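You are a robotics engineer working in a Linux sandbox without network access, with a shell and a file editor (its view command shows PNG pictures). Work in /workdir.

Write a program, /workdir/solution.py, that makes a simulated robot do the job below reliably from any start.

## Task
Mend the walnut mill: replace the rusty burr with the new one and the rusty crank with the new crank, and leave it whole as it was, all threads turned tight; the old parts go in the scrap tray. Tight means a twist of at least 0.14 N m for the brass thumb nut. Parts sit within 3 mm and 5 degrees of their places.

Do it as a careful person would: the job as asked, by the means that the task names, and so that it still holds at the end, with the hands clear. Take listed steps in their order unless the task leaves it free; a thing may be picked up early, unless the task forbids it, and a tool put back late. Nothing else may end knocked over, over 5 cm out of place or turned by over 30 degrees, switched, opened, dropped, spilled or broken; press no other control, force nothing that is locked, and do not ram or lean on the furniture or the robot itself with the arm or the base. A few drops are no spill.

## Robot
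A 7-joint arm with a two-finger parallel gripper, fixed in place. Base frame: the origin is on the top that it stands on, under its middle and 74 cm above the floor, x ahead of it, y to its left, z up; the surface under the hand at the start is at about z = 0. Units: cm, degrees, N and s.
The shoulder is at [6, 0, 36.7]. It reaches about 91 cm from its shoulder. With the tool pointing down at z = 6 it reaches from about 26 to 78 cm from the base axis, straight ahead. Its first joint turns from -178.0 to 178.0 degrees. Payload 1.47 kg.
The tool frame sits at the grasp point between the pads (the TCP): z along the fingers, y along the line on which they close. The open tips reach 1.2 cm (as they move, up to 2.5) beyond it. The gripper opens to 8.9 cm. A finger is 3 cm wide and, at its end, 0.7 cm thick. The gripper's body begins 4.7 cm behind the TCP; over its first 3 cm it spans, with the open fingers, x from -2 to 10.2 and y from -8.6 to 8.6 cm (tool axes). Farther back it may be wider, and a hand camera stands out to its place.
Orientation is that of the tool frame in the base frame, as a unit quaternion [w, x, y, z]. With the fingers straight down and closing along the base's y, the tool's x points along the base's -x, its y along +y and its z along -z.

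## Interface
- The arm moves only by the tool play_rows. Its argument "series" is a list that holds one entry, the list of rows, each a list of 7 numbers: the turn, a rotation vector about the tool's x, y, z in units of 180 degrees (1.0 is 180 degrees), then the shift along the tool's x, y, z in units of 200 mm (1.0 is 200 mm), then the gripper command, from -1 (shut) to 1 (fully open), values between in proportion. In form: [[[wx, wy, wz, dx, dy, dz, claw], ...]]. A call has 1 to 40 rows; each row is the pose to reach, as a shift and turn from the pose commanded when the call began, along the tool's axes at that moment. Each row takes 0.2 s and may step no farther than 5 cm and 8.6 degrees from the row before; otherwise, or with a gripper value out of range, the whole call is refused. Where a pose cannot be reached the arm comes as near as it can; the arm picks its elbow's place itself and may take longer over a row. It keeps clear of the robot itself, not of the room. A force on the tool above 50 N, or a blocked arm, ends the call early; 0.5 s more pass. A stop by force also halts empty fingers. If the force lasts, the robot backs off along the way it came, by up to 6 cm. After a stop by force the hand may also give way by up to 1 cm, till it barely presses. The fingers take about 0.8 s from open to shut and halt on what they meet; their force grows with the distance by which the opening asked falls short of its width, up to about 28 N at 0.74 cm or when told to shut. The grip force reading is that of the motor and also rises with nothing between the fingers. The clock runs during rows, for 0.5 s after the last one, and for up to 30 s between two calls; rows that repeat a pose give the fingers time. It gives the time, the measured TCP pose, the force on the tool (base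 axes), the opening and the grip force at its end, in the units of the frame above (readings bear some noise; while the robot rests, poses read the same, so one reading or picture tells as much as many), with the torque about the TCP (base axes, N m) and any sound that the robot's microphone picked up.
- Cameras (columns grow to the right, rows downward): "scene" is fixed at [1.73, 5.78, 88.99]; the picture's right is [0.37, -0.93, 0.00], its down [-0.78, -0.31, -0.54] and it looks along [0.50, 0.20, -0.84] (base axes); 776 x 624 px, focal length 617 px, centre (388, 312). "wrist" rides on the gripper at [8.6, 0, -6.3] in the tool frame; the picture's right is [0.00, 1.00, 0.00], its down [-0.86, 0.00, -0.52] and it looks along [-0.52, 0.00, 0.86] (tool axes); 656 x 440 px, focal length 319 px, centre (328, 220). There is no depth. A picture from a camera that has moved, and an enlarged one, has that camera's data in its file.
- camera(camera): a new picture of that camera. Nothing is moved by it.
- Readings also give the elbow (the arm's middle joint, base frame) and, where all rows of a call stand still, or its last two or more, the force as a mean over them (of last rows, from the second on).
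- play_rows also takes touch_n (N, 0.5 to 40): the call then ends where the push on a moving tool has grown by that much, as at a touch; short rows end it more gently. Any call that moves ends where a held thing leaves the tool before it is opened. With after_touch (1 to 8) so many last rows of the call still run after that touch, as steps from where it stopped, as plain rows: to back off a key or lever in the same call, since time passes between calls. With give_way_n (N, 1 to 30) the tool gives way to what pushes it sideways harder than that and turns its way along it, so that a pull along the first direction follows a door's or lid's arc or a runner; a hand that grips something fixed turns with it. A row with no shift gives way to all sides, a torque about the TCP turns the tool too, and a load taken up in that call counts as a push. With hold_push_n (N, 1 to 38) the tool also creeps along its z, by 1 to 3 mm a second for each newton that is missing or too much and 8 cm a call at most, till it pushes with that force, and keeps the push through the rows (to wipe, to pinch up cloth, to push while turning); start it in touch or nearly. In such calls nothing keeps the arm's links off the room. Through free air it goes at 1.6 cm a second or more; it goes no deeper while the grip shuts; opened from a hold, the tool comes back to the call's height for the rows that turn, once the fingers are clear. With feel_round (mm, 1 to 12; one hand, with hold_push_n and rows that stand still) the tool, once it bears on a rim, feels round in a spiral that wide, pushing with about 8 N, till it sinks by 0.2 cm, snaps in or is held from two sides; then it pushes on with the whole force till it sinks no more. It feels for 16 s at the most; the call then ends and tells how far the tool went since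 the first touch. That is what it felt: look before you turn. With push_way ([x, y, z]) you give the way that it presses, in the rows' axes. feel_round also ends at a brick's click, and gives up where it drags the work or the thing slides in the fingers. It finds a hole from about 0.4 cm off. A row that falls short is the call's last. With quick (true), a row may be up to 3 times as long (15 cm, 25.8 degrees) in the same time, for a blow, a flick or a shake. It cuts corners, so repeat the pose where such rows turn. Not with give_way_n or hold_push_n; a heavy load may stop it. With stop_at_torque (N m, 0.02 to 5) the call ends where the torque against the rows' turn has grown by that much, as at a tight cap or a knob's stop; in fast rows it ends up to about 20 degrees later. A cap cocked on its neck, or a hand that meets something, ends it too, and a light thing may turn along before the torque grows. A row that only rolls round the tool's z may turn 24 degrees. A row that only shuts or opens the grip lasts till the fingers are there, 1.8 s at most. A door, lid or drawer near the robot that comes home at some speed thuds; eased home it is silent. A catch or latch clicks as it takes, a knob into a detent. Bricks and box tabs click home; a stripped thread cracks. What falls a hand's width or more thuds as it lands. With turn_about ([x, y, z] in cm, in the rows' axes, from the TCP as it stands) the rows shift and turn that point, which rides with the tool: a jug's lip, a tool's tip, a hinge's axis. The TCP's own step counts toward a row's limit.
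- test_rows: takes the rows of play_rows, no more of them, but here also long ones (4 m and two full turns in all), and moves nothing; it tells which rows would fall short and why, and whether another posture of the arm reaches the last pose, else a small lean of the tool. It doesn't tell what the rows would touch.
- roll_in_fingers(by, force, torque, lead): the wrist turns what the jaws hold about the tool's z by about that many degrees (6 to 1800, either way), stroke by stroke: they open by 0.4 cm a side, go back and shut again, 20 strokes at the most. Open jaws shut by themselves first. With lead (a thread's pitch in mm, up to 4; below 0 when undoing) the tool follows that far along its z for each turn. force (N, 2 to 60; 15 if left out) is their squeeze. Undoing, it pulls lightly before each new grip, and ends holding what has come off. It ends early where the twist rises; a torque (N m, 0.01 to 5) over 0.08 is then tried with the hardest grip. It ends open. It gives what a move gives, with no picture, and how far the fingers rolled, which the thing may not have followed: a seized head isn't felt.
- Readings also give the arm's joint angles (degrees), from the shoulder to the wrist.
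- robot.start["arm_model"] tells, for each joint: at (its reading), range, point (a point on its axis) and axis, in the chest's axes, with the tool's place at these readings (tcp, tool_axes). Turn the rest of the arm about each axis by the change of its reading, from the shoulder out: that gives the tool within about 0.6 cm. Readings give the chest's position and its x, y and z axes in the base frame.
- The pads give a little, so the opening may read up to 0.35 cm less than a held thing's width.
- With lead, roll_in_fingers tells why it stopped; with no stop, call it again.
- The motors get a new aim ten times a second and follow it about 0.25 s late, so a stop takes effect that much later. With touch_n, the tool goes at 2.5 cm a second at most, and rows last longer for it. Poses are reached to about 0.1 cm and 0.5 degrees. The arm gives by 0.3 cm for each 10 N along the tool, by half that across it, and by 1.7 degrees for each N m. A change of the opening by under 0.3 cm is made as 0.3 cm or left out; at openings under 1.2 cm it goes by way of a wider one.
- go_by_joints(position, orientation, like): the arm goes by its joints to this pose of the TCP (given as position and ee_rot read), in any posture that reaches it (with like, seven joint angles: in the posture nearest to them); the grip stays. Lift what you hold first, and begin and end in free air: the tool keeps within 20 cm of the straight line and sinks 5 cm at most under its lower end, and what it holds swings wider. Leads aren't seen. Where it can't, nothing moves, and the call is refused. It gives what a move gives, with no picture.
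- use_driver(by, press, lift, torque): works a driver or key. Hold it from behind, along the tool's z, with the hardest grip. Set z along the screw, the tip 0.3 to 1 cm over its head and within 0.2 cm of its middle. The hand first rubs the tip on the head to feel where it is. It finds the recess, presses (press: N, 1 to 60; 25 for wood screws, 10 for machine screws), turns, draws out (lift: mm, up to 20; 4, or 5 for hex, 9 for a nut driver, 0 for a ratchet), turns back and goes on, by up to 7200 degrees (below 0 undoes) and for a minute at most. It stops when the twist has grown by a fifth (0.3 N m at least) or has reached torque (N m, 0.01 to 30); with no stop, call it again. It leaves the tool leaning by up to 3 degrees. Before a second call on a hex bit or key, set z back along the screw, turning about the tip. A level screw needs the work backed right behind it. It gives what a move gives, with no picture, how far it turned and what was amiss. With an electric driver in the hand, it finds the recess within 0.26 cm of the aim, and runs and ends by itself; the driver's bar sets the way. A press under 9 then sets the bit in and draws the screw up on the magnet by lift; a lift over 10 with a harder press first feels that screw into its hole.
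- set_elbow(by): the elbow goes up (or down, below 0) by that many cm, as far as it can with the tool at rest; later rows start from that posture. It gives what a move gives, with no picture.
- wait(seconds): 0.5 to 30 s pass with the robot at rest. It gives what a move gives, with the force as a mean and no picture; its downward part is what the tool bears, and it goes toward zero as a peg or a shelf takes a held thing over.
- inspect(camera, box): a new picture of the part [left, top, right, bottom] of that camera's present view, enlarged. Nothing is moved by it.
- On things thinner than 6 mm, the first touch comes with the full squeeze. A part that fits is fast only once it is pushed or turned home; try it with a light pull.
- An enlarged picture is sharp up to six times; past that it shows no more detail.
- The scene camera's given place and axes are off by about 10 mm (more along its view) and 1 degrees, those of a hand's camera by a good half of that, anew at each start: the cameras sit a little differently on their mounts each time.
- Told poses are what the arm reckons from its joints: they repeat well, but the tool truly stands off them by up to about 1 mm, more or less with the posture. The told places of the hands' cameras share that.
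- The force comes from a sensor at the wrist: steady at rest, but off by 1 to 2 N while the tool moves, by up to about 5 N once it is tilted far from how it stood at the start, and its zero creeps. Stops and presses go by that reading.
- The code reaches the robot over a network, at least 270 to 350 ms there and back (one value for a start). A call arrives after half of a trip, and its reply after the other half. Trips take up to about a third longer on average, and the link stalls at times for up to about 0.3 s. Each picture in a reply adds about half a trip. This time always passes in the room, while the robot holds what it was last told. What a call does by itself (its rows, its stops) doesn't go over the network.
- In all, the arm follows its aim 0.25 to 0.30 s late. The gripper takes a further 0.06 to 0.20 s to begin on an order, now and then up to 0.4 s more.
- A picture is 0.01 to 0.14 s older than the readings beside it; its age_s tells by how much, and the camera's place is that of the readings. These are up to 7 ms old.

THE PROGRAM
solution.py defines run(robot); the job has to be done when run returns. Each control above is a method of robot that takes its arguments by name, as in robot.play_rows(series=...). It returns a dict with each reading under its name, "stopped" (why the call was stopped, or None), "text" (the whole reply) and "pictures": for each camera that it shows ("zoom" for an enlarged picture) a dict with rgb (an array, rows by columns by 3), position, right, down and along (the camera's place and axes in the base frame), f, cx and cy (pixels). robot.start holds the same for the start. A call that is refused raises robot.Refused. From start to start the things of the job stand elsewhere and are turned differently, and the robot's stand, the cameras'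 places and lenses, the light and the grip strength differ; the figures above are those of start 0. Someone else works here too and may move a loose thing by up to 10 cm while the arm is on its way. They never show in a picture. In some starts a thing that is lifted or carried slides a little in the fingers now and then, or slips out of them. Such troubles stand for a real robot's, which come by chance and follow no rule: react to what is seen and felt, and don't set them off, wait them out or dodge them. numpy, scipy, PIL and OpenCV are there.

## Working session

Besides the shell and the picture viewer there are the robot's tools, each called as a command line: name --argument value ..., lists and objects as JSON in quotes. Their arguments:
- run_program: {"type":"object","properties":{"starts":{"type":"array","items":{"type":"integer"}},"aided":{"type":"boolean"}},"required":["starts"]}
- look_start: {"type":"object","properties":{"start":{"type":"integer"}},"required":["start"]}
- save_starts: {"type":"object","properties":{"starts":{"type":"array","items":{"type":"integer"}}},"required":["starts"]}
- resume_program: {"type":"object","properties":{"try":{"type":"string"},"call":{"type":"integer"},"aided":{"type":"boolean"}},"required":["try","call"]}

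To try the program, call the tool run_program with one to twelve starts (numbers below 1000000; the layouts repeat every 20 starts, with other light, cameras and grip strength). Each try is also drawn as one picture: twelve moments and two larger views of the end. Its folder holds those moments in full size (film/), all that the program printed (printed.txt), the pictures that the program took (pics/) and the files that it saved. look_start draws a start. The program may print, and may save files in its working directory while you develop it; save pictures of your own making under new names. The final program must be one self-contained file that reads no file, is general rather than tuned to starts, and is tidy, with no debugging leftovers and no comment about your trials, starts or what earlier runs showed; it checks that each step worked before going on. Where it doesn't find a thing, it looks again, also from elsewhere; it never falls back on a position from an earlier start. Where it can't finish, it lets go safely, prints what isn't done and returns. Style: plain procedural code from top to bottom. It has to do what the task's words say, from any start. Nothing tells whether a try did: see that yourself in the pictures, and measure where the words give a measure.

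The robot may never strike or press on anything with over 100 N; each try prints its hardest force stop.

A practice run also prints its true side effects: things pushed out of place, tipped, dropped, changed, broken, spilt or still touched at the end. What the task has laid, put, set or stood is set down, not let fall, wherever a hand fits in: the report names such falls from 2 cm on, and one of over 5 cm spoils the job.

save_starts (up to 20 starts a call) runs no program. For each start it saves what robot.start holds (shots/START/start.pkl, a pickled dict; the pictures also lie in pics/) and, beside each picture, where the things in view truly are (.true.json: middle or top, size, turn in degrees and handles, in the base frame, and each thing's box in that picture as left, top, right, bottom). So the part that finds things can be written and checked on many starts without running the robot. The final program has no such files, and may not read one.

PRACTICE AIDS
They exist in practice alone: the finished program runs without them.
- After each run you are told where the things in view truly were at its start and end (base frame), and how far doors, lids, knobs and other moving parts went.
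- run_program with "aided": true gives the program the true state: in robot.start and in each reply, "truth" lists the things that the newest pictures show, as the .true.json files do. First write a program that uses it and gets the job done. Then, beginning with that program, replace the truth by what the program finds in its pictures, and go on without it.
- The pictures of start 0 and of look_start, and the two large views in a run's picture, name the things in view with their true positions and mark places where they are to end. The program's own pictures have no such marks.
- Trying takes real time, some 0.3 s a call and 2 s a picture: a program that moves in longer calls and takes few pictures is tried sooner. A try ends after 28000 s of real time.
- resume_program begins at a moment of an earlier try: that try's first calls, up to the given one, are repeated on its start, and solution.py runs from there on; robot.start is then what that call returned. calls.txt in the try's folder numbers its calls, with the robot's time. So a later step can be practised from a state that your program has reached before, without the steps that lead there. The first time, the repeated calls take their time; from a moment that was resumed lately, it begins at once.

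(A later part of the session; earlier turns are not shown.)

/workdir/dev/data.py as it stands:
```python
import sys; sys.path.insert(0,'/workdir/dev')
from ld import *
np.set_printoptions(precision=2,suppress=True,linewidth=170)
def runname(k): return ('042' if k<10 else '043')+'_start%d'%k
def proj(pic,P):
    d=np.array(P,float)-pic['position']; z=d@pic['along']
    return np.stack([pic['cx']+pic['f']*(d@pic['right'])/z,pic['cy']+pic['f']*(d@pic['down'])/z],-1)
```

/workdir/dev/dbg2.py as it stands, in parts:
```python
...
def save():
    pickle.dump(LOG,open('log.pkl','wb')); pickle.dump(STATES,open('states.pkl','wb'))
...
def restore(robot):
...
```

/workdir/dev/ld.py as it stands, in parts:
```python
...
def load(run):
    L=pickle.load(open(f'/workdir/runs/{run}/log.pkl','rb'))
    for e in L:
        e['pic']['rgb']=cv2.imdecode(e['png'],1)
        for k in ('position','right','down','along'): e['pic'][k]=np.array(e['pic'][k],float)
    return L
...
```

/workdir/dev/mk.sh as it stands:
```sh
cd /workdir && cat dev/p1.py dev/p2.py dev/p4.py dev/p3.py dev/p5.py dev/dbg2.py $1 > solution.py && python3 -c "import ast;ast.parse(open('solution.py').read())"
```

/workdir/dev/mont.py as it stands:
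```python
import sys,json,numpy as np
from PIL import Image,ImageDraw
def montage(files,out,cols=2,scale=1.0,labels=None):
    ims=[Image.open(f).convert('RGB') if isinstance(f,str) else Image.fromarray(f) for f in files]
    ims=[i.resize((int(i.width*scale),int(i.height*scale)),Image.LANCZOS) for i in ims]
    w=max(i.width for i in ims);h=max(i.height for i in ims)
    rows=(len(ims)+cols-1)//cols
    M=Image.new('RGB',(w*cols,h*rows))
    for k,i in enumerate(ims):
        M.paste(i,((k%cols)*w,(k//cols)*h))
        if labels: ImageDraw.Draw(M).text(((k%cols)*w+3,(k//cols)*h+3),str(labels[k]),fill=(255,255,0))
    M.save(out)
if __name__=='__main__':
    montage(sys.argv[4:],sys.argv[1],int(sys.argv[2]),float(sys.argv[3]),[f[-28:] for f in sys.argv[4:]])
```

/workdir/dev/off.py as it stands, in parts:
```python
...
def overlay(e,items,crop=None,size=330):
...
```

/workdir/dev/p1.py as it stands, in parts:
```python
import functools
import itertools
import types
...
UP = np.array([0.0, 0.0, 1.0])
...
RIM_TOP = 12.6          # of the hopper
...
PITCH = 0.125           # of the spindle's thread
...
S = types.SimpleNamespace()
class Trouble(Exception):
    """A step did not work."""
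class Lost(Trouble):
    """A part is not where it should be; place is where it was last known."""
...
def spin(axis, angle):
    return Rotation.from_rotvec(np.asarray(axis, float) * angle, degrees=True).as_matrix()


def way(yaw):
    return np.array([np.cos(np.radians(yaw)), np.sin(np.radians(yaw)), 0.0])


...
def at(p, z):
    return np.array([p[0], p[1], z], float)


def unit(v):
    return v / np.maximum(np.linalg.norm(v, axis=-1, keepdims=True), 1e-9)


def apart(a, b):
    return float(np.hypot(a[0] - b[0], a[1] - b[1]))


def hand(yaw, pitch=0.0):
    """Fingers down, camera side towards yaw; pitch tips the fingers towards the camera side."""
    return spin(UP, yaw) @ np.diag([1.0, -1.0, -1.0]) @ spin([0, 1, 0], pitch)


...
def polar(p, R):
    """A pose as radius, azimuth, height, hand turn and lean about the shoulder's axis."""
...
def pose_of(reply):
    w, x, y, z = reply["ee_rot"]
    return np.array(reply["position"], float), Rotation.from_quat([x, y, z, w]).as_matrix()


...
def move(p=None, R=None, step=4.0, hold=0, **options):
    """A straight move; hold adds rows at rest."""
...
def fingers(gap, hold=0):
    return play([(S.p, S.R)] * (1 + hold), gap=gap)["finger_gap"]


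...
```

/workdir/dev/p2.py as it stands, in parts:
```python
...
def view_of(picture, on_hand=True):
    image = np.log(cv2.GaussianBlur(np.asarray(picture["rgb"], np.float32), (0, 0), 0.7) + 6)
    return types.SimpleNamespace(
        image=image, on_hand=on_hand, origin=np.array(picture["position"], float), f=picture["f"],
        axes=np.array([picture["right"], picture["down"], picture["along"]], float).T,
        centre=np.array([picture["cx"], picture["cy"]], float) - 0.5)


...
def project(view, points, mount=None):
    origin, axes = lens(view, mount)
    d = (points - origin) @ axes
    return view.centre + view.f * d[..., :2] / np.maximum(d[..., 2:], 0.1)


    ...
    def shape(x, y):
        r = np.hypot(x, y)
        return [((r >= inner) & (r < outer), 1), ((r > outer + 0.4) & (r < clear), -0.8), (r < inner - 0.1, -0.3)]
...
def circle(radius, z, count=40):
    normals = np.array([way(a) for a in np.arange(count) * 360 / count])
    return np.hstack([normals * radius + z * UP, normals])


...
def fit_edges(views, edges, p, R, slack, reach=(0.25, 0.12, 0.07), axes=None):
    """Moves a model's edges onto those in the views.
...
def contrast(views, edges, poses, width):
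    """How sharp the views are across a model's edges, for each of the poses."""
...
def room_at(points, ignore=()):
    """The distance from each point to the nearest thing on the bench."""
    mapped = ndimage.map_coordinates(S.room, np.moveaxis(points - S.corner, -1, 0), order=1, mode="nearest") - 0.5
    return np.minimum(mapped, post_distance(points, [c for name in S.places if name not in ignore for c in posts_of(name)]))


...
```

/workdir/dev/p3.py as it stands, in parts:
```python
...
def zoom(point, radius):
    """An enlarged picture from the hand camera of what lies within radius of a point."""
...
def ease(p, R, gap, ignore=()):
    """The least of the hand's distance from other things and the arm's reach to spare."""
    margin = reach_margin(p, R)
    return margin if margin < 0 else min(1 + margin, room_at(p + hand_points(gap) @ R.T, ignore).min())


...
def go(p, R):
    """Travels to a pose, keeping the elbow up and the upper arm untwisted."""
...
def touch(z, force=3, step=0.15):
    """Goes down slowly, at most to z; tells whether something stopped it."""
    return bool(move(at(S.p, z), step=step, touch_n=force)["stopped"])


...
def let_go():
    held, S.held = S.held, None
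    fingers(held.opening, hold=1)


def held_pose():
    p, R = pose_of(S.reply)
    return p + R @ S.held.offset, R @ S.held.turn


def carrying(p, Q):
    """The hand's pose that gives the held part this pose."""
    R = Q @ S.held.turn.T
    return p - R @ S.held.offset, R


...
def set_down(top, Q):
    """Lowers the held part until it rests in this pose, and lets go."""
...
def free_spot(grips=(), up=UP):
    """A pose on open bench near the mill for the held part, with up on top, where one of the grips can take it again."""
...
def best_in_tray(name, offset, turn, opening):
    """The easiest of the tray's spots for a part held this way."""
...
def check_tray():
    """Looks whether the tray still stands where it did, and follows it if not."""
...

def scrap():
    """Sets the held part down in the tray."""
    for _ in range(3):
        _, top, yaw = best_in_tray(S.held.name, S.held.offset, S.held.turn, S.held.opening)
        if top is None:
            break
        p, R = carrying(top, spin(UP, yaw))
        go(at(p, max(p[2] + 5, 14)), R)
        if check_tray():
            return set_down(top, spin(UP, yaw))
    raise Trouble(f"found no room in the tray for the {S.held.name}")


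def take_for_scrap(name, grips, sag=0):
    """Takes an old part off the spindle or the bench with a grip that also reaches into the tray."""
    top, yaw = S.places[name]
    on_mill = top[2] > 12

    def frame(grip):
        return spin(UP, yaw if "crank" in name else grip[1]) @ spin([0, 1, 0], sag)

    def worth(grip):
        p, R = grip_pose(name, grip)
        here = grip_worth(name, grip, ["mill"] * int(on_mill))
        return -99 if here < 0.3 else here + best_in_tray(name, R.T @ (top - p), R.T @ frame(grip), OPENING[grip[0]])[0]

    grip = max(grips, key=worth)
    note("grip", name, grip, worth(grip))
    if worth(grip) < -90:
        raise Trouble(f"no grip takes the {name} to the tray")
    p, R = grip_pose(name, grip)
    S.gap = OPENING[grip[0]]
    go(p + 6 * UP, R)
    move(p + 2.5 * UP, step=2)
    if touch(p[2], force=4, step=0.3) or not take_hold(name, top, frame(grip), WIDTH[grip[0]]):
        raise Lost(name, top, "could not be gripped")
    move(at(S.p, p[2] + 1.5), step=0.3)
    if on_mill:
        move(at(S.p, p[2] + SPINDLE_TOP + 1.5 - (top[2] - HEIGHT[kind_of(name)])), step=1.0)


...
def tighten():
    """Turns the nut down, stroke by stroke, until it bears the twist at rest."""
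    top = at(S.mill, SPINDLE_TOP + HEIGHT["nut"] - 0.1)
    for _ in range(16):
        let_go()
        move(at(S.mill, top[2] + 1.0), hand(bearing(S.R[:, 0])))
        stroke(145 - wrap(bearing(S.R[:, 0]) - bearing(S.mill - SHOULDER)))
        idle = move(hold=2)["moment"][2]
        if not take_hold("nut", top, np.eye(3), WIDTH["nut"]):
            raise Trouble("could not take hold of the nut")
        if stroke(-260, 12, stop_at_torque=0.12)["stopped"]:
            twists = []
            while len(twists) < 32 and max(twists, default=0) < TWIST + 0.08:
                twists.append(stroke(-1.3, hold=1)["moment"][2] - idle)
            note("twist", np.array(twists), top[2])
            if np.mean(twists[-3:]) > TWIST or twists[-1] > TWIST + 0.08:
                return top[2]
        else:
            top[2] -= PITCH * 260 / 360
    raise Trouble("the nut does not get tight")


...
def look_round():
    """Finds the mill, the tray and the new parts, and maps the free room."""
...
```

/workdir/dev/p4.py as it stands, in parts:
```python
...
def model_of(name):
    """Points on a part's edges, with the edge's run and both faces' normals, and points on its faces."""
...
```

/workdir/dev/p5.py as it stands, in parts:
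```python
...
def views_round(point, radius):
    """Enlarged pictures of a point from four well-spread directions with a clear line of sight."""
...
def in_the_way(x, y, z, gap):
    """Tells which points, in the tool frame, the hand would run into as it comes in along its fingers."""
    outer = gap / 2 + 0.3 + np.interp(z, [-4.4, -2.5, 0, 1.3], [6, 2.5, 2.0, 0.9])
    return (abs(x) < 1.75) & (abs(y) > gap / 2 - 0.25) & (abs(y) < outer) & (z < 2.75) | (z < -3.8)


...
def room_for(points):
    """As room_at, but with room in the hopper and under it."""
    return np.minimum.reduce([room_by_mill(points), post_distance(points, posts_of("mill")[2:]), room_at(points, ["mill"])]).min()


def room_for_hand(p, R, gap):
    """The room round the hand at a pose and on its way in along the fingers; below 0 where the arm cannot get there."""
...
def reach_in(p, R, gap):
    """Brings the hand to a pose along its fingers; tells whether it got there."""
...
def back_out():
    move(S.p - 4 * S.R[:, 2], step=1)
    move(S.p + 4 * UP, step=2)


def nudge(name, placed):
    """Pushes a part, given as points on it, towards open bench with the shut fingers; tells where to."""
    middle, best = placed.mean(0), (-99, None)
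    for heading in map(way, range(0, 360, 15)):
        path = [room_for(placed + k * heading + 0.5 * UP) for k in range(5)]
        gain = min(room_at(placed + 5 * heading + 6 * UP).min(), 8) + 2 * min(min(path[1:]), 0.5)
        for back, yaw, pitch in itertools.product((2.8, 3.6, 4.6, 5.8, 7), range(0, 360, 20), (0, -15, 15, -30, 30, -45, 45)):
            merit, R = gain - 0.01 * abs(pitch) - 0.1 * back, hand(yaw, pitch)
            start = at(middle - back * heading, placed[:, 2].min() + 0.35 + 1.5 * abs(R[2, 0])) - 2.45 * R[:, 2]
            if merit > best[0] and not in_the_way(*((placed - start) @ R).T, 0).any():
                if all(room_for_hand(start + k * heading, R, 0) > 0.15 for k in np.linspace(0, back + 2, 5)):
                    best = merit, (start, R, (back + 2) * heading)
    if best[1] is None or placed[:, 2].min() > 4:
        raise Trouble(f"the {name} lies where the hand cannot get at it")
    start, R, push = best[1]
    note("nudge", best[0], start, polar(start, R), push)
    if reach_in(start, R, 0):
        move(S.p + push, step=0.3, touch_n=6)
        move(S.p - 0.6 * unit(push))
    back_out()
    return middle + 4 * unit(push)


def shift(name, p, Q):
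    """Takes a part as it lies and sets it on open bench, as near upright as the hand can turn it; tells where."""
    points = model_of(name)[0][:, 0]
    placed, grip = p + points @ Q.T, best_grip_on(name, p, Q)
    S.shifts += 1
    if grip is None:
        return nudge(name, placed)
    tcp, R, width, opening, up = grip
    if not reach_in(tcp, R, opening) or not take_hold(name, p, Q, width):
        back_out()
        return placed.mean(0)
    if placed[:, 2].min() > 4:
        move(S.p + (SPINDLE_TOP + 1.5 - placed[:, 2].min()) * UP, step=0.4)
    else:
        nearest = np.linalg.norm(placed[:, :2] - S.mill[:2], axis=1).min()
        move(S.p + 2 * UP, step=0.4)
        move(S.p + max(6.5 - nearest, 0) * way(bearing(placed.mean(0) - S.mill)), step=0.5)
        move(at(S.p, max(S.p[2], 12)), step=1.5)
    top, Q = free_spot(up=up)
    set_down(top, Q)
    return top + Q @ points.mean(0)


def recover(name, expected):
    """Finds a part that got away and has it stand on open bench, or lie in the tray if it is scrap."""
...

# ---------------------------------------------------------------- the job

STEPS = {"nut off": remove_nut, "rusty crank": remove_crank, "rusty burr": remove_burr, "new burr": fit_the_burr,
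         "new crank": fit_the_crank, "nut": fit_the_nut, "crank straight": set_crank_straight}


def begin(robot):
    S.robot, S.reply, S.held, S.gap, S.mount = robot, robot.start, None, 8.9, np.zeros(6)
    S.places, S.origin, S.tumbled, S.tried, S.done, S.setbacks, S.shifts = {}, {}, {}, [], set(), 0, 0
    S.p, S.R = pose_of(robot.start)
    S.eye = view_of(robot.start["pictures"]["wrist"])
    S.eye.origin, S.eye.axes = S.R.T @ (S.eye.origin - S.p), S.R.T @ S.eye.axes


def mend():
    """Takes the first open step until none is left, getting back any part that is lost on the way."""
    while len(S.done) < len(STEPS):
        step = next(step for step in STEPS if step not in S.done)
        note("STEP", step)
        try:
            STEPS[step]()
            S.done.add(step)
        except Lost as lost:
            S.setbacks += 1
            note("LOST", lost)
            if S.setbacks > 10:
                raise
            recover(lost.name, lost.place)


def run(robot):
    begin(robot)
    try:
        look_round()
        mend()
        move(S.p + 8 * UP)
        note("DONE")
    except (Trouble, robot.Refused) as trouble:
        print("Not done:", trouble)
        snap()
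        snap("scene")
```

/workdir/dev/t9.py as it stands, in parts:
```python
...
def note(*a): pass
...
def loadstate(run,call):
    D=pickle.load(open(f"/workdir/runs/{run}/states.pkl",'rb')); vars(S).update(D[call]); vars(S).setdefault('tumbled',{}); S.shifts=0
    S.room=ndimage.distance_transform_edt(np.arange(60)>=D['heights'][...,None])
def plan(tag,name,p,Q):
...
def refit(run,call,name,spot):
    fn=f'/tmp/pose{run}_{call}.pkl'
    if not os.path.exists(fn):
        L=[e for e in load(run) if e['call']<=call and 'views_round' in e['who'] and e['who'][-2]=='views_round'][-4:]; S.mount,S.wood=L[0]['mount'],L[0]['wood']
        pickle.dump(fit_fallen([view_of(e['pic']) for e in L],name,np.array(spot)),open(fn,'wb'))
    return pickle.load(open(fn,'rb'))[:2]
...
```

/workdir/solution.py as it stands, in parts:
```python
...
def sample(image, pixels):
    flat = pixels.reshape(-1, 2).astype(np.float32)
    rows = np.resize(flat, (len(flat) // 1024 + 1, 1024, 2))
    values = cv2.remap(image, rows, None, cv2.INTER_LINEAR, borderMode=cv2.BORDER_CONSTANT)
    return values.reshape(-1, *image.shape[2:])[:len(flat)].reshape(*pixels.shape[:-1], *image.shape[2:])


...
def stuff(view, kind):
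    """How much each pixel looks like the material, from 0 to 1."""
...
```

```bash
cd /workdir; python3 - <<'E'
s=open('dev/p5.py').read()
a=s.index('def nudge'); b=s.index('def shift')
new='''def nudge(name, placed):
    """Pushes a part on the bench, given as points on it, into the open with the shut fingers; tells where to."""
    rng, middle, low, pushes = np.random.default_rng(S.shifts), placed.mean(0), placed[:, 2].min(), []
    for heading in map(way, range(0, 360, 15)):
        path = min(room_for(placed + k * heading + 0.5 * UP) for k in range(1, 6))
        gain = min(room_at(placed + 5 * heading + 6 * UP).min(), 8) + 4 * min(path, 0.5)
        for lean, yaw, back in zip(rng.normal(0, 22, (1500, 3)) * [1, 1, 0], rng.uniform(0, 360, 1500), rng.uniform(2.5, 7, 1500)):
            R = spin(lean, 1) @ hand(yaw)
            tip = middle - back * heading + rng.uniform(-1.5, 1.5) * np.cross(UP, heading)
            start = at(tip, low + 0.35 + 1.5 * abs(R[2, 0]) + 0.8 * abs(R[2, 1])) - 2.45 * R[:, 2]
            if R[2, 2] < -0.55 and low < 4 and not in_the_way(*((placed - start) @ R).T, 0).any():
                pushes.append((gain + R[2, 2] ** 2 - 0.1 * back, start, R, (back + 2) * heading))
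    for _, start, R, push in sorted(pushes, key=lambda o: -o[0]):
        if all(room_for_hand(start + k * push, R, 0) > 0.15 for k in (1, 0, 0.5, 0.25, 0.75)):
            note("nudge", start, polar(start, R), push)
            if reach_in(start, R, 0):
                move(S.p + push, step=0.3, touch_n=6)
                move(S.p - 0.6 * unit(push))
            back_out()
            return middle + 4 * unit(push)
    raise Trouble(f"the {name} lies where the hand cannot get at it")


'''
open('dev/p5.py','w').write(s[:a]+new+s[b:])
E
cd dev; cat > t10.py <<'E'
from t9 import *
import t9
run='065_start223'; p,Q=refit(run,216,'new burr',[26.45,46.54,1]); loadstate(run,215); plan('223','new burr',p,Q)
rng=np.random.default_rng(int(sys.argv[1]))
for k in range(14):
    run,call=[('065_start223',215),('065_start226',270),('065_start227',252),('059_start204',181)][k%4]; loadstate(run,call)
    name=['new burr','nut','new crank'][k%3]; tilt={'new burr':98,'nut':rng.choice([0,90,180]),'new crank':rng.choice([0,90])}[name]
    S.places.pop(name,None)
    if name!='nut': S.places.pop('new crank',None) if S.places.get('new crank',[[0,0,0]])[0][2]>12 else 0
    pts=model_of(name)[0][:,0]
    for _ in range(2000):
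        Q=spin(UP,rng.uniform(0,360))@spin([1,0,0],tilt); c=at(S.mill,0)+rng.uniform(5,10)*way(rng.uniform(0,360)); p=c-Q@pts.mean(0); p[2]=-(pts@Q[2]).min()
        if room_for(p+pts@Q.T)>0.01: break
    plan(run[-3:]+' c%.1f'%apart(c,S.mill),name,p,Q)
E
export OMP_NUM_THREADS=1; (timeout 570 python3 t10.py 1 > /tmp/a.txt 2>&1 &  timeout 570 python3 t10.py 2 > /tmp/b.txt 2>&1; wait); cat /tmp/a.txt /tmp/b.txt
```

```text
223 new burr t98 d11.7 z1.0 the new burr lies where the hand cannot get at it 78s
223 c8.8 new burr t98 d9.5 z0.9 w 2.15 0.7 to 98 pick [ 56.  79.   3. 109. -10.  25.] put [49. 98.  4. -6.  0.  2.] 7+1s
226 c9.8 nut t90 d10.8 z1.5 w 2.9 1.2 to 15 pick [  37.   13.    3. -111.   14.   -3.] put [ 44.  52.   3. -24. -25. -55.] 1+1s
227 c9.2 new crank t90 d7.8 z1.4 w 2.35 1.2 to 35 pick [ 46.  17.   3. 104.   4. -19.] put [ 37.   7.   4.  72.  48. -29.] 4+1s
204 c9.0 new burr t98 d10.5 z0.9 w 2.15 1.2 to 0 pick [ 47.  17.   3.  -9.  -6. -57.] put [ 38.  16.   8. -48.  30.  27.] 1+1s
223 c9.2 nut t180 d9.2 z0.0 w 2.9 1.2 to 105 pick [ 56.  71.   3. -14.   3.  14.] put [ 45. 103.   4.  36.  36. -50.] 2+1s
226 c9.9 new crank t90 d9.4 z1.4 w 2.35 1.2 to 0 pick [ 46.  43.   3.  45. -21.  21.] put [ 53.  57.   3. -26. -27. -54.] 1+1s
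227 c9.8 new burr t98 d11.0 z0.9 w 2.15 1.2 to 98 pick [ 63.  31.   4. -55. -32.   7.] put [ 40.  39.   4.  -2.  -1. -24.] 3+1s
204 c8.6 nut t180 d8.6 z0.0 w 2.9 1.2 to 105 pick [  57.   35.    3. -113.  -48.   20.] put [ 45.  42.   3.  88. -23.   1.] 1+1s
223 c9.0 new crank t0 d11.8 z1.1 w 2.8 1.2 to 0 pick [39. 90.  3. 73. -0.  0.] put [ 48. 105.   3. -15.   0.   0.] 3+1s
226 c7.3 new burr t98 d7.9 z0.9 nudge [45.4 10.1  3.1] [40.6 14.4  3.1 35.1 19.2 25.3] [7.5 4.3 0. ] 31s
227 c9.1 nut t0 d9.1 z1.9 w 2.9 1.2 to 15 pick [64. 25.  3. -5.  1. 10.] put [62. 42.  4.  0.  0. -5.] 7+1s
204 c8.8 new crank t0 d13.7 z1.1 w 2.8 1.2 to 0 pick [ 49.  41.   3. 126.   0.   0.] put [ 50.  45.   3. -15.  -0.  -0.] 1+1s
223 c9.2 new burr t98 d12.5 z0.9 w 2.15 1.2 to 0 pick [54. 68.  3.  7. -2. 29.] put [ 30.  60.   5.  62.  61. -33.] 0+1s
226 c9.7 nut t90 d8.7 z1.5 w 2.9 1.2 to 90 pick [  34.   20.    3. -146.   11.  -12.] put [ 46.  48.   3.  45. -11.  11.] 5+1s
223 new burr t98 d11.7 z1.0 the new burr lies where the hand cannot get at it 82s
223 c9.2 new burr t98 d8.1 z0.9 w 2.15 1.2 to 98 pick [  54.   69.    4. -144.    6.   32.] put [ 43. 109.   4. -42. -16. -18.] 4+1s
226 c8.8 nut t0 d8.8 z1.9 w 2.9 1.2 to 0 pick [ 33.  29.   4. -38. -27. -36.] put [ 33.  52.   4. -38. -28. -35.] 8+1s
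227 c9.8 new crank t90 d11.9 z1.4 w 2.35 1.2 to 0 pick [ 59.  36.   3.  57. -25.  17.] put [ 57.  50.   3.  11.  11. -59.] 1+1s
204 c8.9 new burr t98 d7.7 z0.9 nudge [60.9 16.9  3.1] [  57.4   17.2    3.1 -141.    29.8   10.8] [4.4 7.6 0. ] 30s
223 c9.1 nut t0 d9.1 z1.9 w 2.9 1.2 to 0 pick [ 55.  70.   3. -22.   5.  12.] put [62. 97.  3.  8. -2. 13.] 3+1s
226 c6.4 new crank t0 d10.0 z1.1 w 2.35 1.2 to 0 pick [ 44.  18.   5. -82.  32.   4.] put [ 23.  13.   5. -27.  15.  29.] 7+1s
227 c8.3 new burr t98 d8.1 z0.9 w 2.15 1.2 to 98 pick [ 59.  18.   4.  48.  46. -19.] put [ 41.  10.   4. -25. -20. -44.] 3+1s
204 c9.1 nut t180 d9.1 z0.0 w 2.9 1.2 to 105 pick [ 44.  27.   3.   5.   5. -53.] put [ 45.  42.   3.  96. -22.  -2.] 0+1s
223 c9.9 new crank t90 d10.5 z1.4 w 2.35 1.2 to 90 pick [ 41.  88.   4. 149. -16. -17.] put [48. 95.  4. 27. -6. 23.] 8+1s
226 c9.4 new burr t98 d10.9 z0.9 w 2.15 1.2 to 0 pick [ 33.  23.   3. -96.  35. -10.] put [ 49.  48.   7. -12. -13. -61.] 1+1s
227 c7.7 nut t0 d7.7 z1.9 w 2.9 1.2 to 0 pick [ 56.  35.   3.  75. -27.   7.] put [51. 45.  3. -4.  2. 28.] 7+1s
204 c9.5 new crank t0 d13.6 z1.1 w 2.35 1.2 to 0 pick [ 49.  16.   4. -93.  26.  -1.] put [  38.   22.    4. -100.   26.   -4.] 2+1s
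223 c9.1 new burr t98 d12.6 z0.9 the new burr lies where the hand cannot get at it 82s
226 c8.6 nut t180 d8.6 z0.0 w 2.9 1.2 to 180 pick [ 48.  18.   3. -63.  22.  11.] put [46. 51.  3.  8. -3. 24.] 9+1s
```

```bash
cd /workdir; python3 - <<'E'
s=open('dev/p5.py').read()
a=s.index('        for lean, yaw, back in zip'); b=s.index('    for _, start, R, push in sorted')
new='''        for aim in rng.choice(placed, 2500):
            R, back = spin(rng.normal(0, 20, 3) * [1, 1, 0], 1) @ hand(rng.uniform(0, 360)), rng.uniform(1.5, 5)
            start = at(aim - back * heading, low + 0.35 + 1.5 * abs(R[2, 0]) + 0.8 * abs(R[2, 1])) - 2.45 * R[:, 2]
            if R[2, 2] < -0.55 and low < 4 and not in_the_way(*((placed - start) @ R).T, 0).any():
                off_middle = abs(np.cross(aim - middle, heading)[2])
                pushes.append((gain + R[2, 2] ** 2 - 0.1 * back - 0.4 * off_middle, start, R, (back + 3) * heading))
'''
s=s[:a]+new+s[b:]
open('dev/p5.py','w').write(s)
E
cd dev; cat > t11.py <<'E'
from t9 import *
run='065_start223'; p,Q=refit(run,216,'new burr',[26.45,46.54,1]); loadstate(run,215); S.shifts=int(sys.argv[1]); plan('223','new burr',p,Q)
E
export OMP_NUM_THREADS=1; (timeout 570 python3 t11.py 1 > /tmp/a.txt 2>&1 &  timeout 570 python3 t11.py 2 > /tmp/b.txt 2>&1; wait); cat /tmp/a.txt /tmp/b.txt; grep -n "hopper" ../runs/058_*/log.txt | cut -c1-140 | awk -F: '{print $1,$3}' | grep -vE " (0|1|2)$" | head -20
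```

```text
223 new burr t98 d11.7 z1.0 nudge [25.8 53.   3.3] [56.5 69.5  3.3 34.6  2.  22.8] [ 1.9 -7.2  0. ] 21s
223 new burr t98 d11.7 z1.0 nudge [26.1 52.2  3.3] [55.9 68.9  3.3 32.5 -1.7 25.8] [ 1.5 -5.6  0. ] 18s
../runs/058_start120/log.txt       T 129 enamel hopper [52.9, 23.2, 10.2] -131.0 19
../runs/058_start120/log.txt       T 161 enamel hopper [52.9, 23.2, 10.2] -130.0 19
../runs/058_start128/log.txt       T 148 enamel hopper [48.4, -6.5, 10.1] -174.0 23
../runs/058_start128/log.txt       T 226 enamel hopper [48.5, -6.6, 10.2] -174.0 20
../runs/058_start128/log.txt       T 318 enamel hopper [48.5, -6.6, 10.1] -174.0 20
```

```bash
cd /workdir/dev; grep -nE "FELL|DROPPED|hopper" ../runs/058_start120/log.txt ../runs/058_start128/log.txt | cut -c1-170; grep -c . ../runs/058_start120/calls.txt; cat > t12.py <<'E'
from off import *
from mont import montage
ims=[];lab=[]
for run,a,b in [('058_start120',129,175),('058_start128',148,200)]:
    L=[e for e in load(run) if a<=e['call']<=b]; S.mount=L[0]['mount']; n=0
    for e in L:
        e['v']=view_of(e['pic']); m=e['places']['mill'][0]
        u=project(e['v'],at(m,10)); h,w=e['pic']['rgb'].shape[:2]
        if 60<u[0]<w-60 and 60<u[1]<h-60 and n<4 and e['call']%2:
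            ims.append(overlay(e,[(circle(5.1,0),at(m,12.6),np.eye(3),(0,255,255)),(circle(6.5,0,2),at(m,6),np.eye(3),(0,0,0))],size=300)); lab.append('%s %d'%(run[-3:],e['call'])); n+=1
montage(ims,'m1.png',4,1,lab)
E
python3 t12.py
```

```text
../runs/058_start120/log.txt:7:87 t180 DROPPED nut 13 23 [53.45 33.13 16.46]
../runs/058_start120/log.txt:11:102 t200 FELL nut [51.4 39.5  1. ] 46.00 180 from mill 16.39 in tray False
../runs/058_start120/log.txt:14:124 t249 DROPPED rusty crank 11 34 [58.9  28.17 23.68]
../runs/058_start120/log.txt:15:      T 129 enamel hopper [52.9, 23.2, 10.2] -131.0 19
../runs/058_start120/log.txt:18:139 t269 FELL rusty crank [38.3 19.3  1.3] 59.00 90 from mill 16.62 in tray False
../runs/058_start120/log.txt:22:      T 161 enamel hopper [52.9, 23.2, 10.2] -130.0 19
../runs/058_start120/log.txt:27:170 t331 DROPPED new burr 5 30 [46.37 11.49 22.7 ]
../runs/058_start120/log.txt:29:185 t354 FELL new burr [46.3 11.5  4.4] -28.00 0 from mill 14.39 in tray False
../runs/058_start120/log.txt:34:210 t404 DROPPED new burr 8 20 [49.01 14.77 24.71]
../runs/058_start120/log.txt:36:225 t426 FELL new burr [45.9 11.5  4.4] -35.00 0 from mill 14.62 in tray False
../runs/058_start120/log.txt:44:257 t480 DROPPED new crank 2 19 [31.31  4.45 10.25]
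../runs/058_start120/log.txt:46:273 t502 FELL new crank [28.6  7.3  1.3] 141.00 90 from mill 30.41 in tray False
../runs/058_start128/log.txt:7:87 t179 DROPPED nut 4 31 [48.25 -9.29 23.66]
../runs/058_start128/log.txt:8:      T 94 enamel hopper [50.1, -7.0, 9.8] -179.0 0
../runs/058_start128/log.txt:13:104 t204 FELL nut [51.6 -5.8 10. ] -45.00 90 from mill 2.09 in tray False
../runs/058_start128/log.txt:18:141 t273 DROPPED rusty burr 5 17 [57.11 -6.78 30.17]
../runs/058_start128/log.txt:19:      T 148 enamel hopper [48.4, -6.5, 10.1] -174.0 23
../runs/058_start128/log.txt:22:158 t294 FELL rusty burr [47.5 -6.3 12.6] -117.00 7 from mill 2.60 in tray False
../runs/058_start128/log.txt:27:186 t345 DROPPED new burr 2 15 [25.43 -3.58 16.23]
../runs/058_start128/log.txt:29:201 t366 FELL new burr [21.5 -2.9  4.4] -44.00 0 from mill 28.78 in tray False
../runs/058_start128/log.txt:35:221 t406 DROPPED new burr 10 15 [50.49 -6.8  29.3 ]
../runs/058_start128/log.txt:37:      T 226 enamel hopper [48.5, -6.6, 10.2] -174.0 20
../runs/058_start128/log.txt:40:236 t428 FELL new burr [42.3 -6.7  4.8] 15.00 21 from mill 7.68 in tray False
../runs/058_start128/log.txt:47:268 t486 DROPPED new crank 11 22 [40.13 -9.35 19.25]
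../runs/058_start128/log.txt:50:284 t508 FELL new crank [ 35.9 -15.    2.3] 120.00 0 from mill 16.14 in tray False
../runs/058_start128/log.txt:56:311 t565 DROPPED new crank 10 16 [49.98 -7.15 27.86]
../runs/058_start128/log.txt:57:      T 318 enamel hopper [48.5, -6.6, 10.1] -174.0 20
../runs/058_start128/log.txt:62:328 t589 FELL new crank [ 27.  -17.    1.3] 38.00 90 from mill 25.01 in tray False
284
```

View /workdir/dev/m1.png

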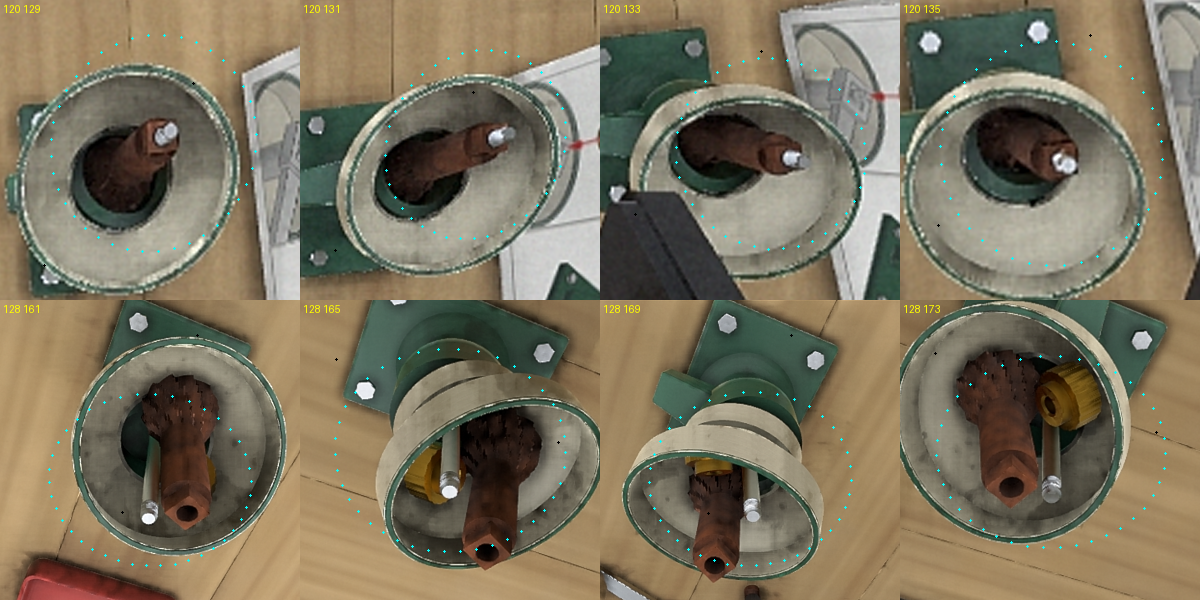

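```bash
cd /workdir; python3 - <<'E'
s=open('dev/p5.py').read()
a=s.index('# ---------------------------------------------------------------- the job')
new='''def seat_hopper():
    """Looks whether a falling part has knocked the loose hopper askew, and sets it back by its wall if so."""
    seated, edges = at(S.mill, RIM_TOP), circle(5.15, 0, 60)
    tilts = [spin(way(yaw), tilt) for tilt in range(0, 31, 2) for yaw in range(0, 360, 10)]
    poses = [(seated + 7.5 * (Q[:, 2] - UP) + 2 * np.hypot(*Q[:2, 2]) * UP, Q) for Q in tilts]
    for _ in range(4):
        views = views_round(seated, 8)
        p, Q, share = fit_edges(views, edges, *poses[contrast(views, edges, poses, 0.2).argmax()], [0.5, 0.5, 0.5, 5, 5, 0], (0.3, 0.15))
        note("hopper", p - seated, np.degrees(np.arccos(Q[2, 2])), share)
        if apart(p, seated) < 0.5 and Q[2, 2] > np.cos(np.radians(5)):
            return
        grips = [(5.1 * way(side) + 1.0 * UP, hand(side + turn)) for side in range(0, 360, 15) for turn in (90, -90)]
        spot, R = max(grips, key=lambda g: apart(p + Q @ g[0], seated) + 3 * min(
            ease(p + Q @ g[0], Q @ g[1], 2.4, ["mill"]), ease(seated + g[0], g[1], 2.4, ["mill"]), 1.5))
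        if reach_in(p + Q @ spot, Q @ R, 2.4) and fingers(0, hold=2) > 0.1:
            move(S.p + 0.3 * UP, step=0.1)
            move(seated + spot + 0.8 * UP, R, step=0.2, touch_n=10)
            touch(seated[2] + spot[2] - 0.3, force=4, step=0.1)
        fingers(2.4, hold=1)
        back_out()
    raise Trouble("the hopper does not sit straight")


'''
s=s[:a]+new+s[a:]
s=s.replace('''            recover(lost.name, lost.place)
''','''            recover(lost.name, lost.place)
            seat_hopper()
''')
open('dev/p5.py','w').write(s)
E
cat > dev/e16.py <<'E'

def run(robot):
    restore(robot)
    try:
        S.gap=8.9; S.places.pop('rusty crank',None)
        seat_hopper()
        note('DONE')
    except Trouble as e: print(e)
    finally: save()
E
grep -n "^139 \|^138 \|^137 \|^136 " runs/058_start120/calls.txt; python3 - <<'E'
import pickle
D=pickle.load(open('/workdir/runs/058_start120/states.pkl','rb')); print([k for k in D if isinstance(k,int) and 130<k<145])
E
python3 dev/rs.py 058_start120:137 && sh dev/mk.sh "dev/state.py dev/e16.py"
```

```text
136:136 266.1 s play_rows
137:137 266.4 s camera
138:138 268.7 s play_rows
139:139 269.0 s camera
[131, 132, 133, 134, 135, 136, 137, 138, 139, 140, 141, 142, 143, 144]
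```

```bash
cd /workdir; python3 dev/rs.py 058_start120:138 && sh dev/mk.sh "dev/state.py dev/e16.py"
```

```text
(no output)
```

resume_program --try "058_start120" --call 138 --aided true

```text
start 120: the program ran to its end; ended at 331 s after 26 calls; force stops 0; side effects: wm crank old was dropped, not set down; picture: runs/066_start120/film.png
truly, at the start (base frame, cm): new burr middle [46.4, 11.4, 4.4], turned -16.0 degrees; enamel hopper middle [54.5, 23.3, 9.8], turned -135.0 degrees; new crank middle [26.6, 6.7, 2.3], turned 126.0 degrees; brass thumb nut middle [54.5, 23.3, 15.3], turned -135.0 degrees; rusty burr middle [54.5, 23.3, 9.9], turned -135.0 degrees; rusty crank middle [51.5, 20.4, 15.5], turned -135.0 degrees; scrap top [72.1, 43.8, 0.4], turned -135.0 degrees; leaflet middle [59.8, -1.3, 13.3], turned -130.0 degrees; clay flower pot middle [41.7, -41.7, 4.9], turned -135.0 degrees
truly, at the end (base frame, cm): new burr middle [46.4, 11.4, 4.4], turned -16.0 degrees; enamel hopper middle [54.4, 23.3, 9.8], turned -132.0 degrees; new crank middle [26.6, 6.7, 2.3], turned 126.0 degrees; brass thumb nut middle [51.4, 39.5, 1.0], turned 46.0 degrees; rusty burr middle [54.4, 23.4, 9.9], turned -134.0 degrees; rusty crank middle [38.3, 19.3, 1.3], turned 59.0 degrees; scrap top [72.1, 43.8, 0.4], turned -135.0 degrees; leaflet middle [59.8, -1.3, 13.3], turned -130.0 degrees; scrap tray middle [72.1, 43.8, 1.4], turned -135.0 degrees
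```

```bash
cd /workdir; d=$(ls -d runs/* | tail -1); echo $d; cat $d/log.txt | cut -c1-150; cut -c1-200 $d/moves.txt | tail -22; sh dev/mk.sh
```

```text
runs/066_start120
146 t286 hopper [-2.31 -0.02  0.23] 18.34 0.62
      T 158 enamel hopper [54.4, 23.3, 9.8] -132.0 0
164 t330 hopper [-0.02  0.04 -0.16] 2.26 0.52
164 t330 DONE
139 play_rows views_round/go/travel t 274.1 [56.38 19.67 27.72] [-64.4   0.1  -0.1] F [0.2, 0.1, 0.4] M [0.0, 0.01, 0.01] gap 8.88 [20, 16, 2, 105, 0, 59, 86] 
141 play_rows views_round/go/travel t 278.0 [58.2  25.36 27.75] [25.8  0.1 -0.1] F [0.2, 0.1, 0.3] M [0.0, 0.03, 0.01] gap 8.88 [14, 24, 15, 94, -7, 63, 4] 
143 play_rows views_round/go/travel t 280.9 [46.38 19.59 25.63] [ 26.  -49.8  -0.2] F [0.6, 0.0, 0.4] M [-0.02, 0.09, 0.0] gap 8.88 [29, -3, -2, 166, 1, -33, -1] 
145 play_rows views_round/go/travel t 285.7 [52.41 27.23 27.75] [115.7  -0.1  -0.2] F [0.1, 0.1, 0.1] M [-0.01, 0.01, 0.01] gap 8.88 [32, 15, -2, 106, 1, 59, -86] 
147 play_rows reach_in/go/travel t 294.4 [45.65 23.41 19.92] [-90.2  -0.1  18.4] F [0.3, 0.2, 0.2] M [-0.02, 0.05, -0.02] gap 2.37 [49, 3, -17, 142, -26, 21, 145] 
148 play_rows seat_hopper/reach_in/move t 295.8 [45.7  23.4  15.94] [-90.2  -0.1  18.4] F [0.0, 0.4, 0.4] M [-0.05, 0.02, -0.02] gap 2.37 [53, 10, -22, 143, -26, 14, 147] 
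149 play_rows seat_hopper/reach_in/move t 300.7 [46.97 23.39 12.12] [-90.2  -0.1  18.4] F [0.3, 0.0, 0.3] M [0.0, 0.05, -0.01] gap 2.37 [52, 19, -22, 140, -25, 7, 146] 
150 play_rows run/seat_hopper/fingers t 302.6 [46.95 23.38 12.13] [-90.2  -0.1  18.6] F [-0.2, -0.1, 0.8] M [-0.02, 0.02, -0.06] gap 0.53 [52, 19, -22, 141, -25, 7, 147] 
151 play_rows run/seat_hopper/move t 304.3 [46.97 23.34 12.25] [-90.2  -0.1  18.2] F [2.2, 0.6, -2.6] M [-0.02, 0.14, -0.01] gap 0.53 [51, 18, -21, 140, -25, 7, 146] 
152 play_rows run/seat_hopper/move t 308.3 [49.24 23.43 14.34] [-90.2   0.1   0.2] F [1.4, -0.3, -1.0] M [0.01, 0.0, -0.02] gap 0.53 [30, 20, -2, 124, 1, 35, 118] 
153 play_rows seat_hopper/touch/move t 311.5 [49.26 23.42 13.58] [-90.2   0.    0.2] F [0.1, -0.1, 0.6] M [-0.07, 0.0, -0.02] gap 0.53 [30, 22, -2, 124, 1, 34, 118] stopped in row 12: the force on the
154 play_rows run/seat_hopper/fingers t 313.2 [49.26 23.42 13.57] [-90.2   0.    0.2] F [0.1, 0.1, 0.1] M [-0.02, 0.01, -0.01] gap 2.39 [30, 22, -2, 124, 1, 34, 118] 
155 play_rows seat_hopper/back_out/move t 315.2 [49.28 23.44 17.59] [-90.2   0.    0.3] F [0.1, 0.2, 0.4] M [-0.02, 0.01, 0.0] gap 2.39 [31, 17, -2, 123, 1, 40, 118] 
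156 play_rows seat_hopper/back_out/move t 316.4 [49.21 23.36 21.58] [-90.1   0.    0.2] F [0.0, 0.1, 0.1] M [-0.01, 0.01, 0.0] gap 2.39 [31, 12, -2, 122, 1, 46, 118] 
157 play_rows views_round/go/travel t 318.9 [56.39 19.59 27.8 ] [-64.4   0.1   0.1] F [-0.1, 0.0, 0.6] M [0.01, -0.01, 0.0] gap 2.39 [23, 16, -2, 105, 1, 59, 85] 
159 play_rows views_round/go/travel t 322.7 [58.27 25.34 27.8 ] [25.8  0.1 -0.2] F [0.2, 0.2, 0.4] M [-0.02, 0.02, 0.0] gap 2.39 [17, 24, 11, 94, -5, 63, 3] 
161 play_rows views_round/go/travel t 325.7 [46.34 19.67 25.68] [ 25.8 -50.   -0.3] F [0.7, 0.1, 0.2] M [-0.03, 0.09, 0.0] gap 2.39 [42, -3, -14, 166, 4, -33, -3] 
163 play_rows views_round/go/travel t 330.5 [52.41 27.22 27.69] [115.7   0.2  -0.1] F [0.1, 0.1, 0.3] M [-0.01, 0.01, 0.0] gap 2.39 [20, 16, 12, 106, -4, 59, -83] 
```

```bash
cd /workdir; python3 - <<'E'
s=open('dev/p3.py').read()
old=s[s.index('def scrap():'):s.index('def take_for_scrap')]
new='''def scrap():
    """Sets the held part down in the tray, and looks whether it is there."""
    name = S.held.name
    for _ in range(3):
        _, top, yaw = best_in_tray(name, S.held.offset, S.held.turn, S.held.opening)
        if top is None:
            break
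        p, R = carrying(top, spin(UP, yaw))
        go(at(p, max(p[2] + 5, 14)), R)
        if check_tray():
            set_down(top, spin(UP, yaw))
            view, faces = zoom(top, 6), top + model_of(name)[1][:, 0] @ spin(UP, yaw).T
            note("scrapped", name, sample(stuff(view, "rust"), project(view, faces)).mean())
            if sample(stuff(view, "rust"), project(view, faces)).mean() < 0.2:
                raise Lost(name, top, "is not to be seen in the tray")
            return
    raise Trouble(f"found no room in the tray for the {name}")


'''
s=s.replace(old,new)
s=s.replace('''            top[2] -= PITCH * 260 / 360
    raise Trouble''','''            top[2] -= PITCH * 260 / 360
    let_go()
    raise Trouble''')
open('dev/p3.py','w').write(s)

s=open('dev/p5.py').read()
a=s.index('STEPS = {')
new='''STEPS = {"nut off": remove_nut, "rusty crank": remove_crank, "rusty burr": remove_burr, "new burr": fit_the_burr,
         "new crank": fit_the_crank, "nut": fit_the_nut, "crank straight": set_crank_straight}
OUTCOMES = ["nut taken off", "rusty crank in the tray", "rusty burr in the tray", "new burr fitted",
            "new crank fitted", "nut turned tight", "crank set to its old angle"]


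def begin(robot):
    S.robot, S.reply, S.held, S.gap, S.mount = robot, robot.start, None, 8.9, np.zeros(6)
    S.places, S.origin, S.tumbled, S.tried, S.done, S.setbacks, S.shifts = {}, {}, {}, [], set(), 0, 0
    S.p, S.R = pose_of(robot.start)
    S.eye = view_of(robot.start["pictures"]["wrist"])
    S.eye.origin, S.eye.axes = S.R.T @ (S.eye.origin - S.p), S.R.T @ S.eye.axes


def mend():
    """Takes the first open step until none is left, getting back any part that is lost on the way."""
    while len(S.done) < len(STEPS):
        step = next(step for step in STEPS if step not in S.done)
        note("STEP", step)
        try:
            STEPS[step]()
            S.done.add(step)
        except Lost as lost:
            S.setbacks += 1
            note("LOST", lost)
            if S.setbacks > 10:
                raise
            recover(lost.name, lost.place)
            seat_hopper()


def let_go_safely():
    """Sets down what is held, on open bench if it can and else straight below."""
    with contextlib.suppress(Trouble):
        if S.held:
            set_down(*free_spot(up=held_pose()[1][2]))
    with contextlib.suppress(Trouble):
        if S.held:
            touch(0, step=0.4)
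            let_go()


def run(robot):
    begin(robot)
    try:
        look_round()
        mend()
        note("DONE")
    except (Trouble, robot.Refused) as trouble:
        print(f"Stopped: {trouble}.")
        print("Not done:", ", ".join(outcome for step, outcome in zip(STEPS, OUTCOMES) if step not in S.done))
        let_go_safely()
    move(S.p + 8 * UP, step=2)
'''
open('dev/p5.py','w').write(s[:a]+new)
s=open('dev/p1.py').read()
s=s.replace("import functools\n","import contextlib\nimport functools\n")
open('dev/p1.py','w').write(s)
E
cat > dev/e17.py <<'E'

_look=look_round
def run(robot):
    restore(robot)
    try:
        S.held=None; S.done=set(DONE0); S.setbacks=1
        recover(NAME0,S.p); seat_hopper()
        note('RECOVERED')
        if GO_ON: mend()
        note('DONE')
    except Trouble as e: print(e)
    finally: save()
DONE0=[]; NAME0='nut'; GO_ON=False
E
grep -E "DROPPED nut|FELL nut" runs/058_*/log.txt | cut -c1-140; FIRST=1 python3 dev/rs.py 058_start128:87 058_start134:$(grep -m1 "DROPPED nut" runs/058_start134/log.txt | cut -d' ' -f1) 058_start137:$(grep -m1 "DROPPED nut" runs/058_start137/log.txt | cut -d' ' -f1) 058_start120:87;  sh dev/mk.sh "dev/state.py dev/e17.py"; ls -la solution.py
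```

```text
runs/058_start120/log.txt:87 t180 DROPPED nut 13 23 [53.45 33.13 16.46]
runs/058_start120/log.txt:102 t200 FELL nut [51.4 39.5  1. ] 46.00 180 from mill 16.39 in tray False
runs/058_start123/log.txt:87 t172 DROPPED nut 3 23 [14.95 43.81 22.86]
runs/058_start123/log.txt:104 t198 FELL nut [17.  45.  16.1] 93.00 0 from mill 0.11 in tray False
runs/058_start127/log.txt:87 t179 DROPPED nut 17 23 [52.63 37.1  11.7 ]
runs/058_start127/log.txt:102 t200 FELL nut [53.5 34.   1. ] -53.00 0 from mill 10.68 in tray False
runs/058_start128/log.txt:87 t179 DROPPED nut 4 31 [48.25 -9.29 23.66]
runs/058_start128/log.txt:104 t204 FELL nut [51.6 -5.8 10. ] -45.00 90 from mill 2.09 in tray False
runs/058_start131/log.txt:87 t171 DROPPED nut 9 21 [37.04 26.76 17.21]
runs/058_start131/log.txt:104 t194 FELL nut [31.8 36.3  1. ] 71.00 180 from mill 20.53 in tray False
runs/058_start134/log.txt:87 t173 DROPPED nut 5 21 [44.04 26.99 20.84]
runs/058_start134/log.txt:104 t197 FELL nut [45.3 24.6  9.7] 103.00 138 from mill 2.41 in tray False
runs/058_start136/log.txt:87 t184 DROPPED nut 16 29 [52.86 15.45 15.65]
runs/058_start136/log.txt:102 t205 FELL nut [52.6 17.5  1. ] 63.00 0 from mill 9.88 in tray False
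runs/058_start137/log.txt:87 t176 DROPPED nut 8 22 [58.15 -7.95 22.12]
runs/058_start137/log.txt:104 t200 FELL nut [55.2 -9.6  9.7] 7.00 138 from mill 2.41 in tray False
-rw-r--r-- 1 agent agent 2577436 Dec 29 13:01 solution.py
```

resume_program --try "058_start128" --call 87 --aided true

```text
start 128: the program ran to its end; ended at 624 s after 203 calls; force stops 0; side effects: none; picture: runs/067_start128/film.png
truly, at the start (base frame, cm): new burr middle [21.7, -2.9, 4.4], turned -40.0 degrees; enamel hopper middle [50.0, -7.0, 9.8], turned 180.0 degrees; new crank middle [29.4, -5.5, 2.3], turned 80.0 degrees; brass thumb nut middle [50.0, -7.0, 15.3], turned -180.0 degrees; rusty burr middle [50.0, -7.0, 9.9], turned 180.0 degrees; rusty crank middle [45.9, -7.0, 15.5], turned -180.0 degrees; scrap top [77.0, -5.0, 0.4], turned 180.0 degrees
truly, at the end (base frame, cm): new burr middle [21.7, -2.9, 4.4], turned -40.0 degrees; enamel hopper middle [50.1, -7.0, 9.8], turned -179.0 degrees; new crank middle [28.5, -5.3, 2.3], turned 70.0 degrees; brass thumb nut middle [53.3, 15.4, 1.0], turned -54.0 degrees; rusty burr middle [50.0, -7.1, 9.9], turned -179.0 degrees; rusty crank middle [29.0, -17.1, 2.3], turned 28.0 degrees; scrap top [77.0, -5.0, 0.4], turned 180.0 degrees; scrap tray middle [77.0, -5.0, 1.4], turned 180.0 degrees; leaflet middle [41.1, -41.0, 13.3], turned 175.0 degrees
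```

resume_program --try "058_start134" --call 87 --aided true

```text
start 134: the program ran to its end; ended at 731 s after 254 calls; force stops 0; side effects: none; picture: runs/068_start134/film.png
truly, at the start (base frame, cm): new burr middle [51.8, 9.5, 4.4], turned -16.0 degrees; enamel hopper middle [47.4, 23.3, 9.8], turned -135.0 degrees; new crank middle [34.1, 6.6, 2.3], turned 81.0 degrees; brass thumb nut middle [47.4, 23.3, 15.3], turned -135.0 degrees; rusty burr middle [47.4, 23.3, 9.9], turned -135.0 degrees; rusty crank middle [44.5, 20.4, 15.5], turned -135.0 degrees; scrap top [65.1, 43.8, 0.4], turned -135.0 degrees; leaflet middle [58.7, -7.2, 13.3], turned -137.0 degrees
truly, at the end (base frame, cm): new burr middle [51.8, 9.5, 4.4], turned -16.0 degrees; enamel hopper middle [47.3, 23.4, 9.8], turned -135.0 degrees; new crank middle [33.5, 6.5, 2.3], turned 87.0 degrees; brass thumb nut middle [30.3, 29.1, 1.0], turned -80.0 degrees; rusty burr middle [47.4, 23.3, 9.9], turned -134.0 degrees; rusty crank middle [37.4, 39.5, 2.3], turned -62.0 degrees; scrap top [65.1, 43.8, 0.4], turned -135.0 degrees; scrap tray middle [65.1, 43.8, 1.4], turned -135.0 degrees; leaflet middle [58.7, -7.2, 13.3], turned -137.0 degrees
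```

resume_program --try "058_start120" --call 87 --aided true

```text
start 120: the program ran to its end; ended at 484 s after 138 calls; force stops 0; side effects: none; picture: runs/069_start120/film.png
truly, at the start (base frame, cm): new burr middle [46.4, 11.4, 4.4], turned -16.0 degrees; enamel hopper middle [54.5, 23.3, 9.8], turned -135.0 degrees; new crank middle [26.6, 6.7, 2.3], turned 126.0 degrees; brass thumb nut middle [54.5, 23.3, 15.3], turned -135.0 degrees; rusty burr middle [54.5, 23.3, 9.9], turned -135.0 degrees; rusty crank middle [51.5, 20.4, 15.5], turned -135.0 degrees; scrap top [72.1, 43.8, 0.4], turned -135.0 degrees; leaflet middle [59.8, -1.3, 13.3], turned -130.0 degrees; clay flower pot middle [41.7, -41.7, 4.9], turned -135.0 degrees
truly, at the end (base frame, cm): new burr middle [46.4, 11.4, 4.4], turned -16.0 degrees; enamel hopper middle [54.5, 23.3, 9.8], turned -135.0 degrees; new crank middle [26.6, 6.7, 2.3], turned 126.0 degrees; brass thumb nut middle [37.2, 28.3, 1.0], turned 55.0 degrees; rusty burr middle [54.5, 23.3, 9.9], turned -134.0 degrees; rusty crank middle [51.5, 20.2, 15.1], turned -132.0 degrees; scrap top [72.1, 43.8, 0.4], turned -135.0 degrees; leaflet middle [59.8, -1.3, 13.3], turned -130.0 degrees; scrap tray middle [72.1, 43.8, 1.4], turned -135.0 degrees
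```

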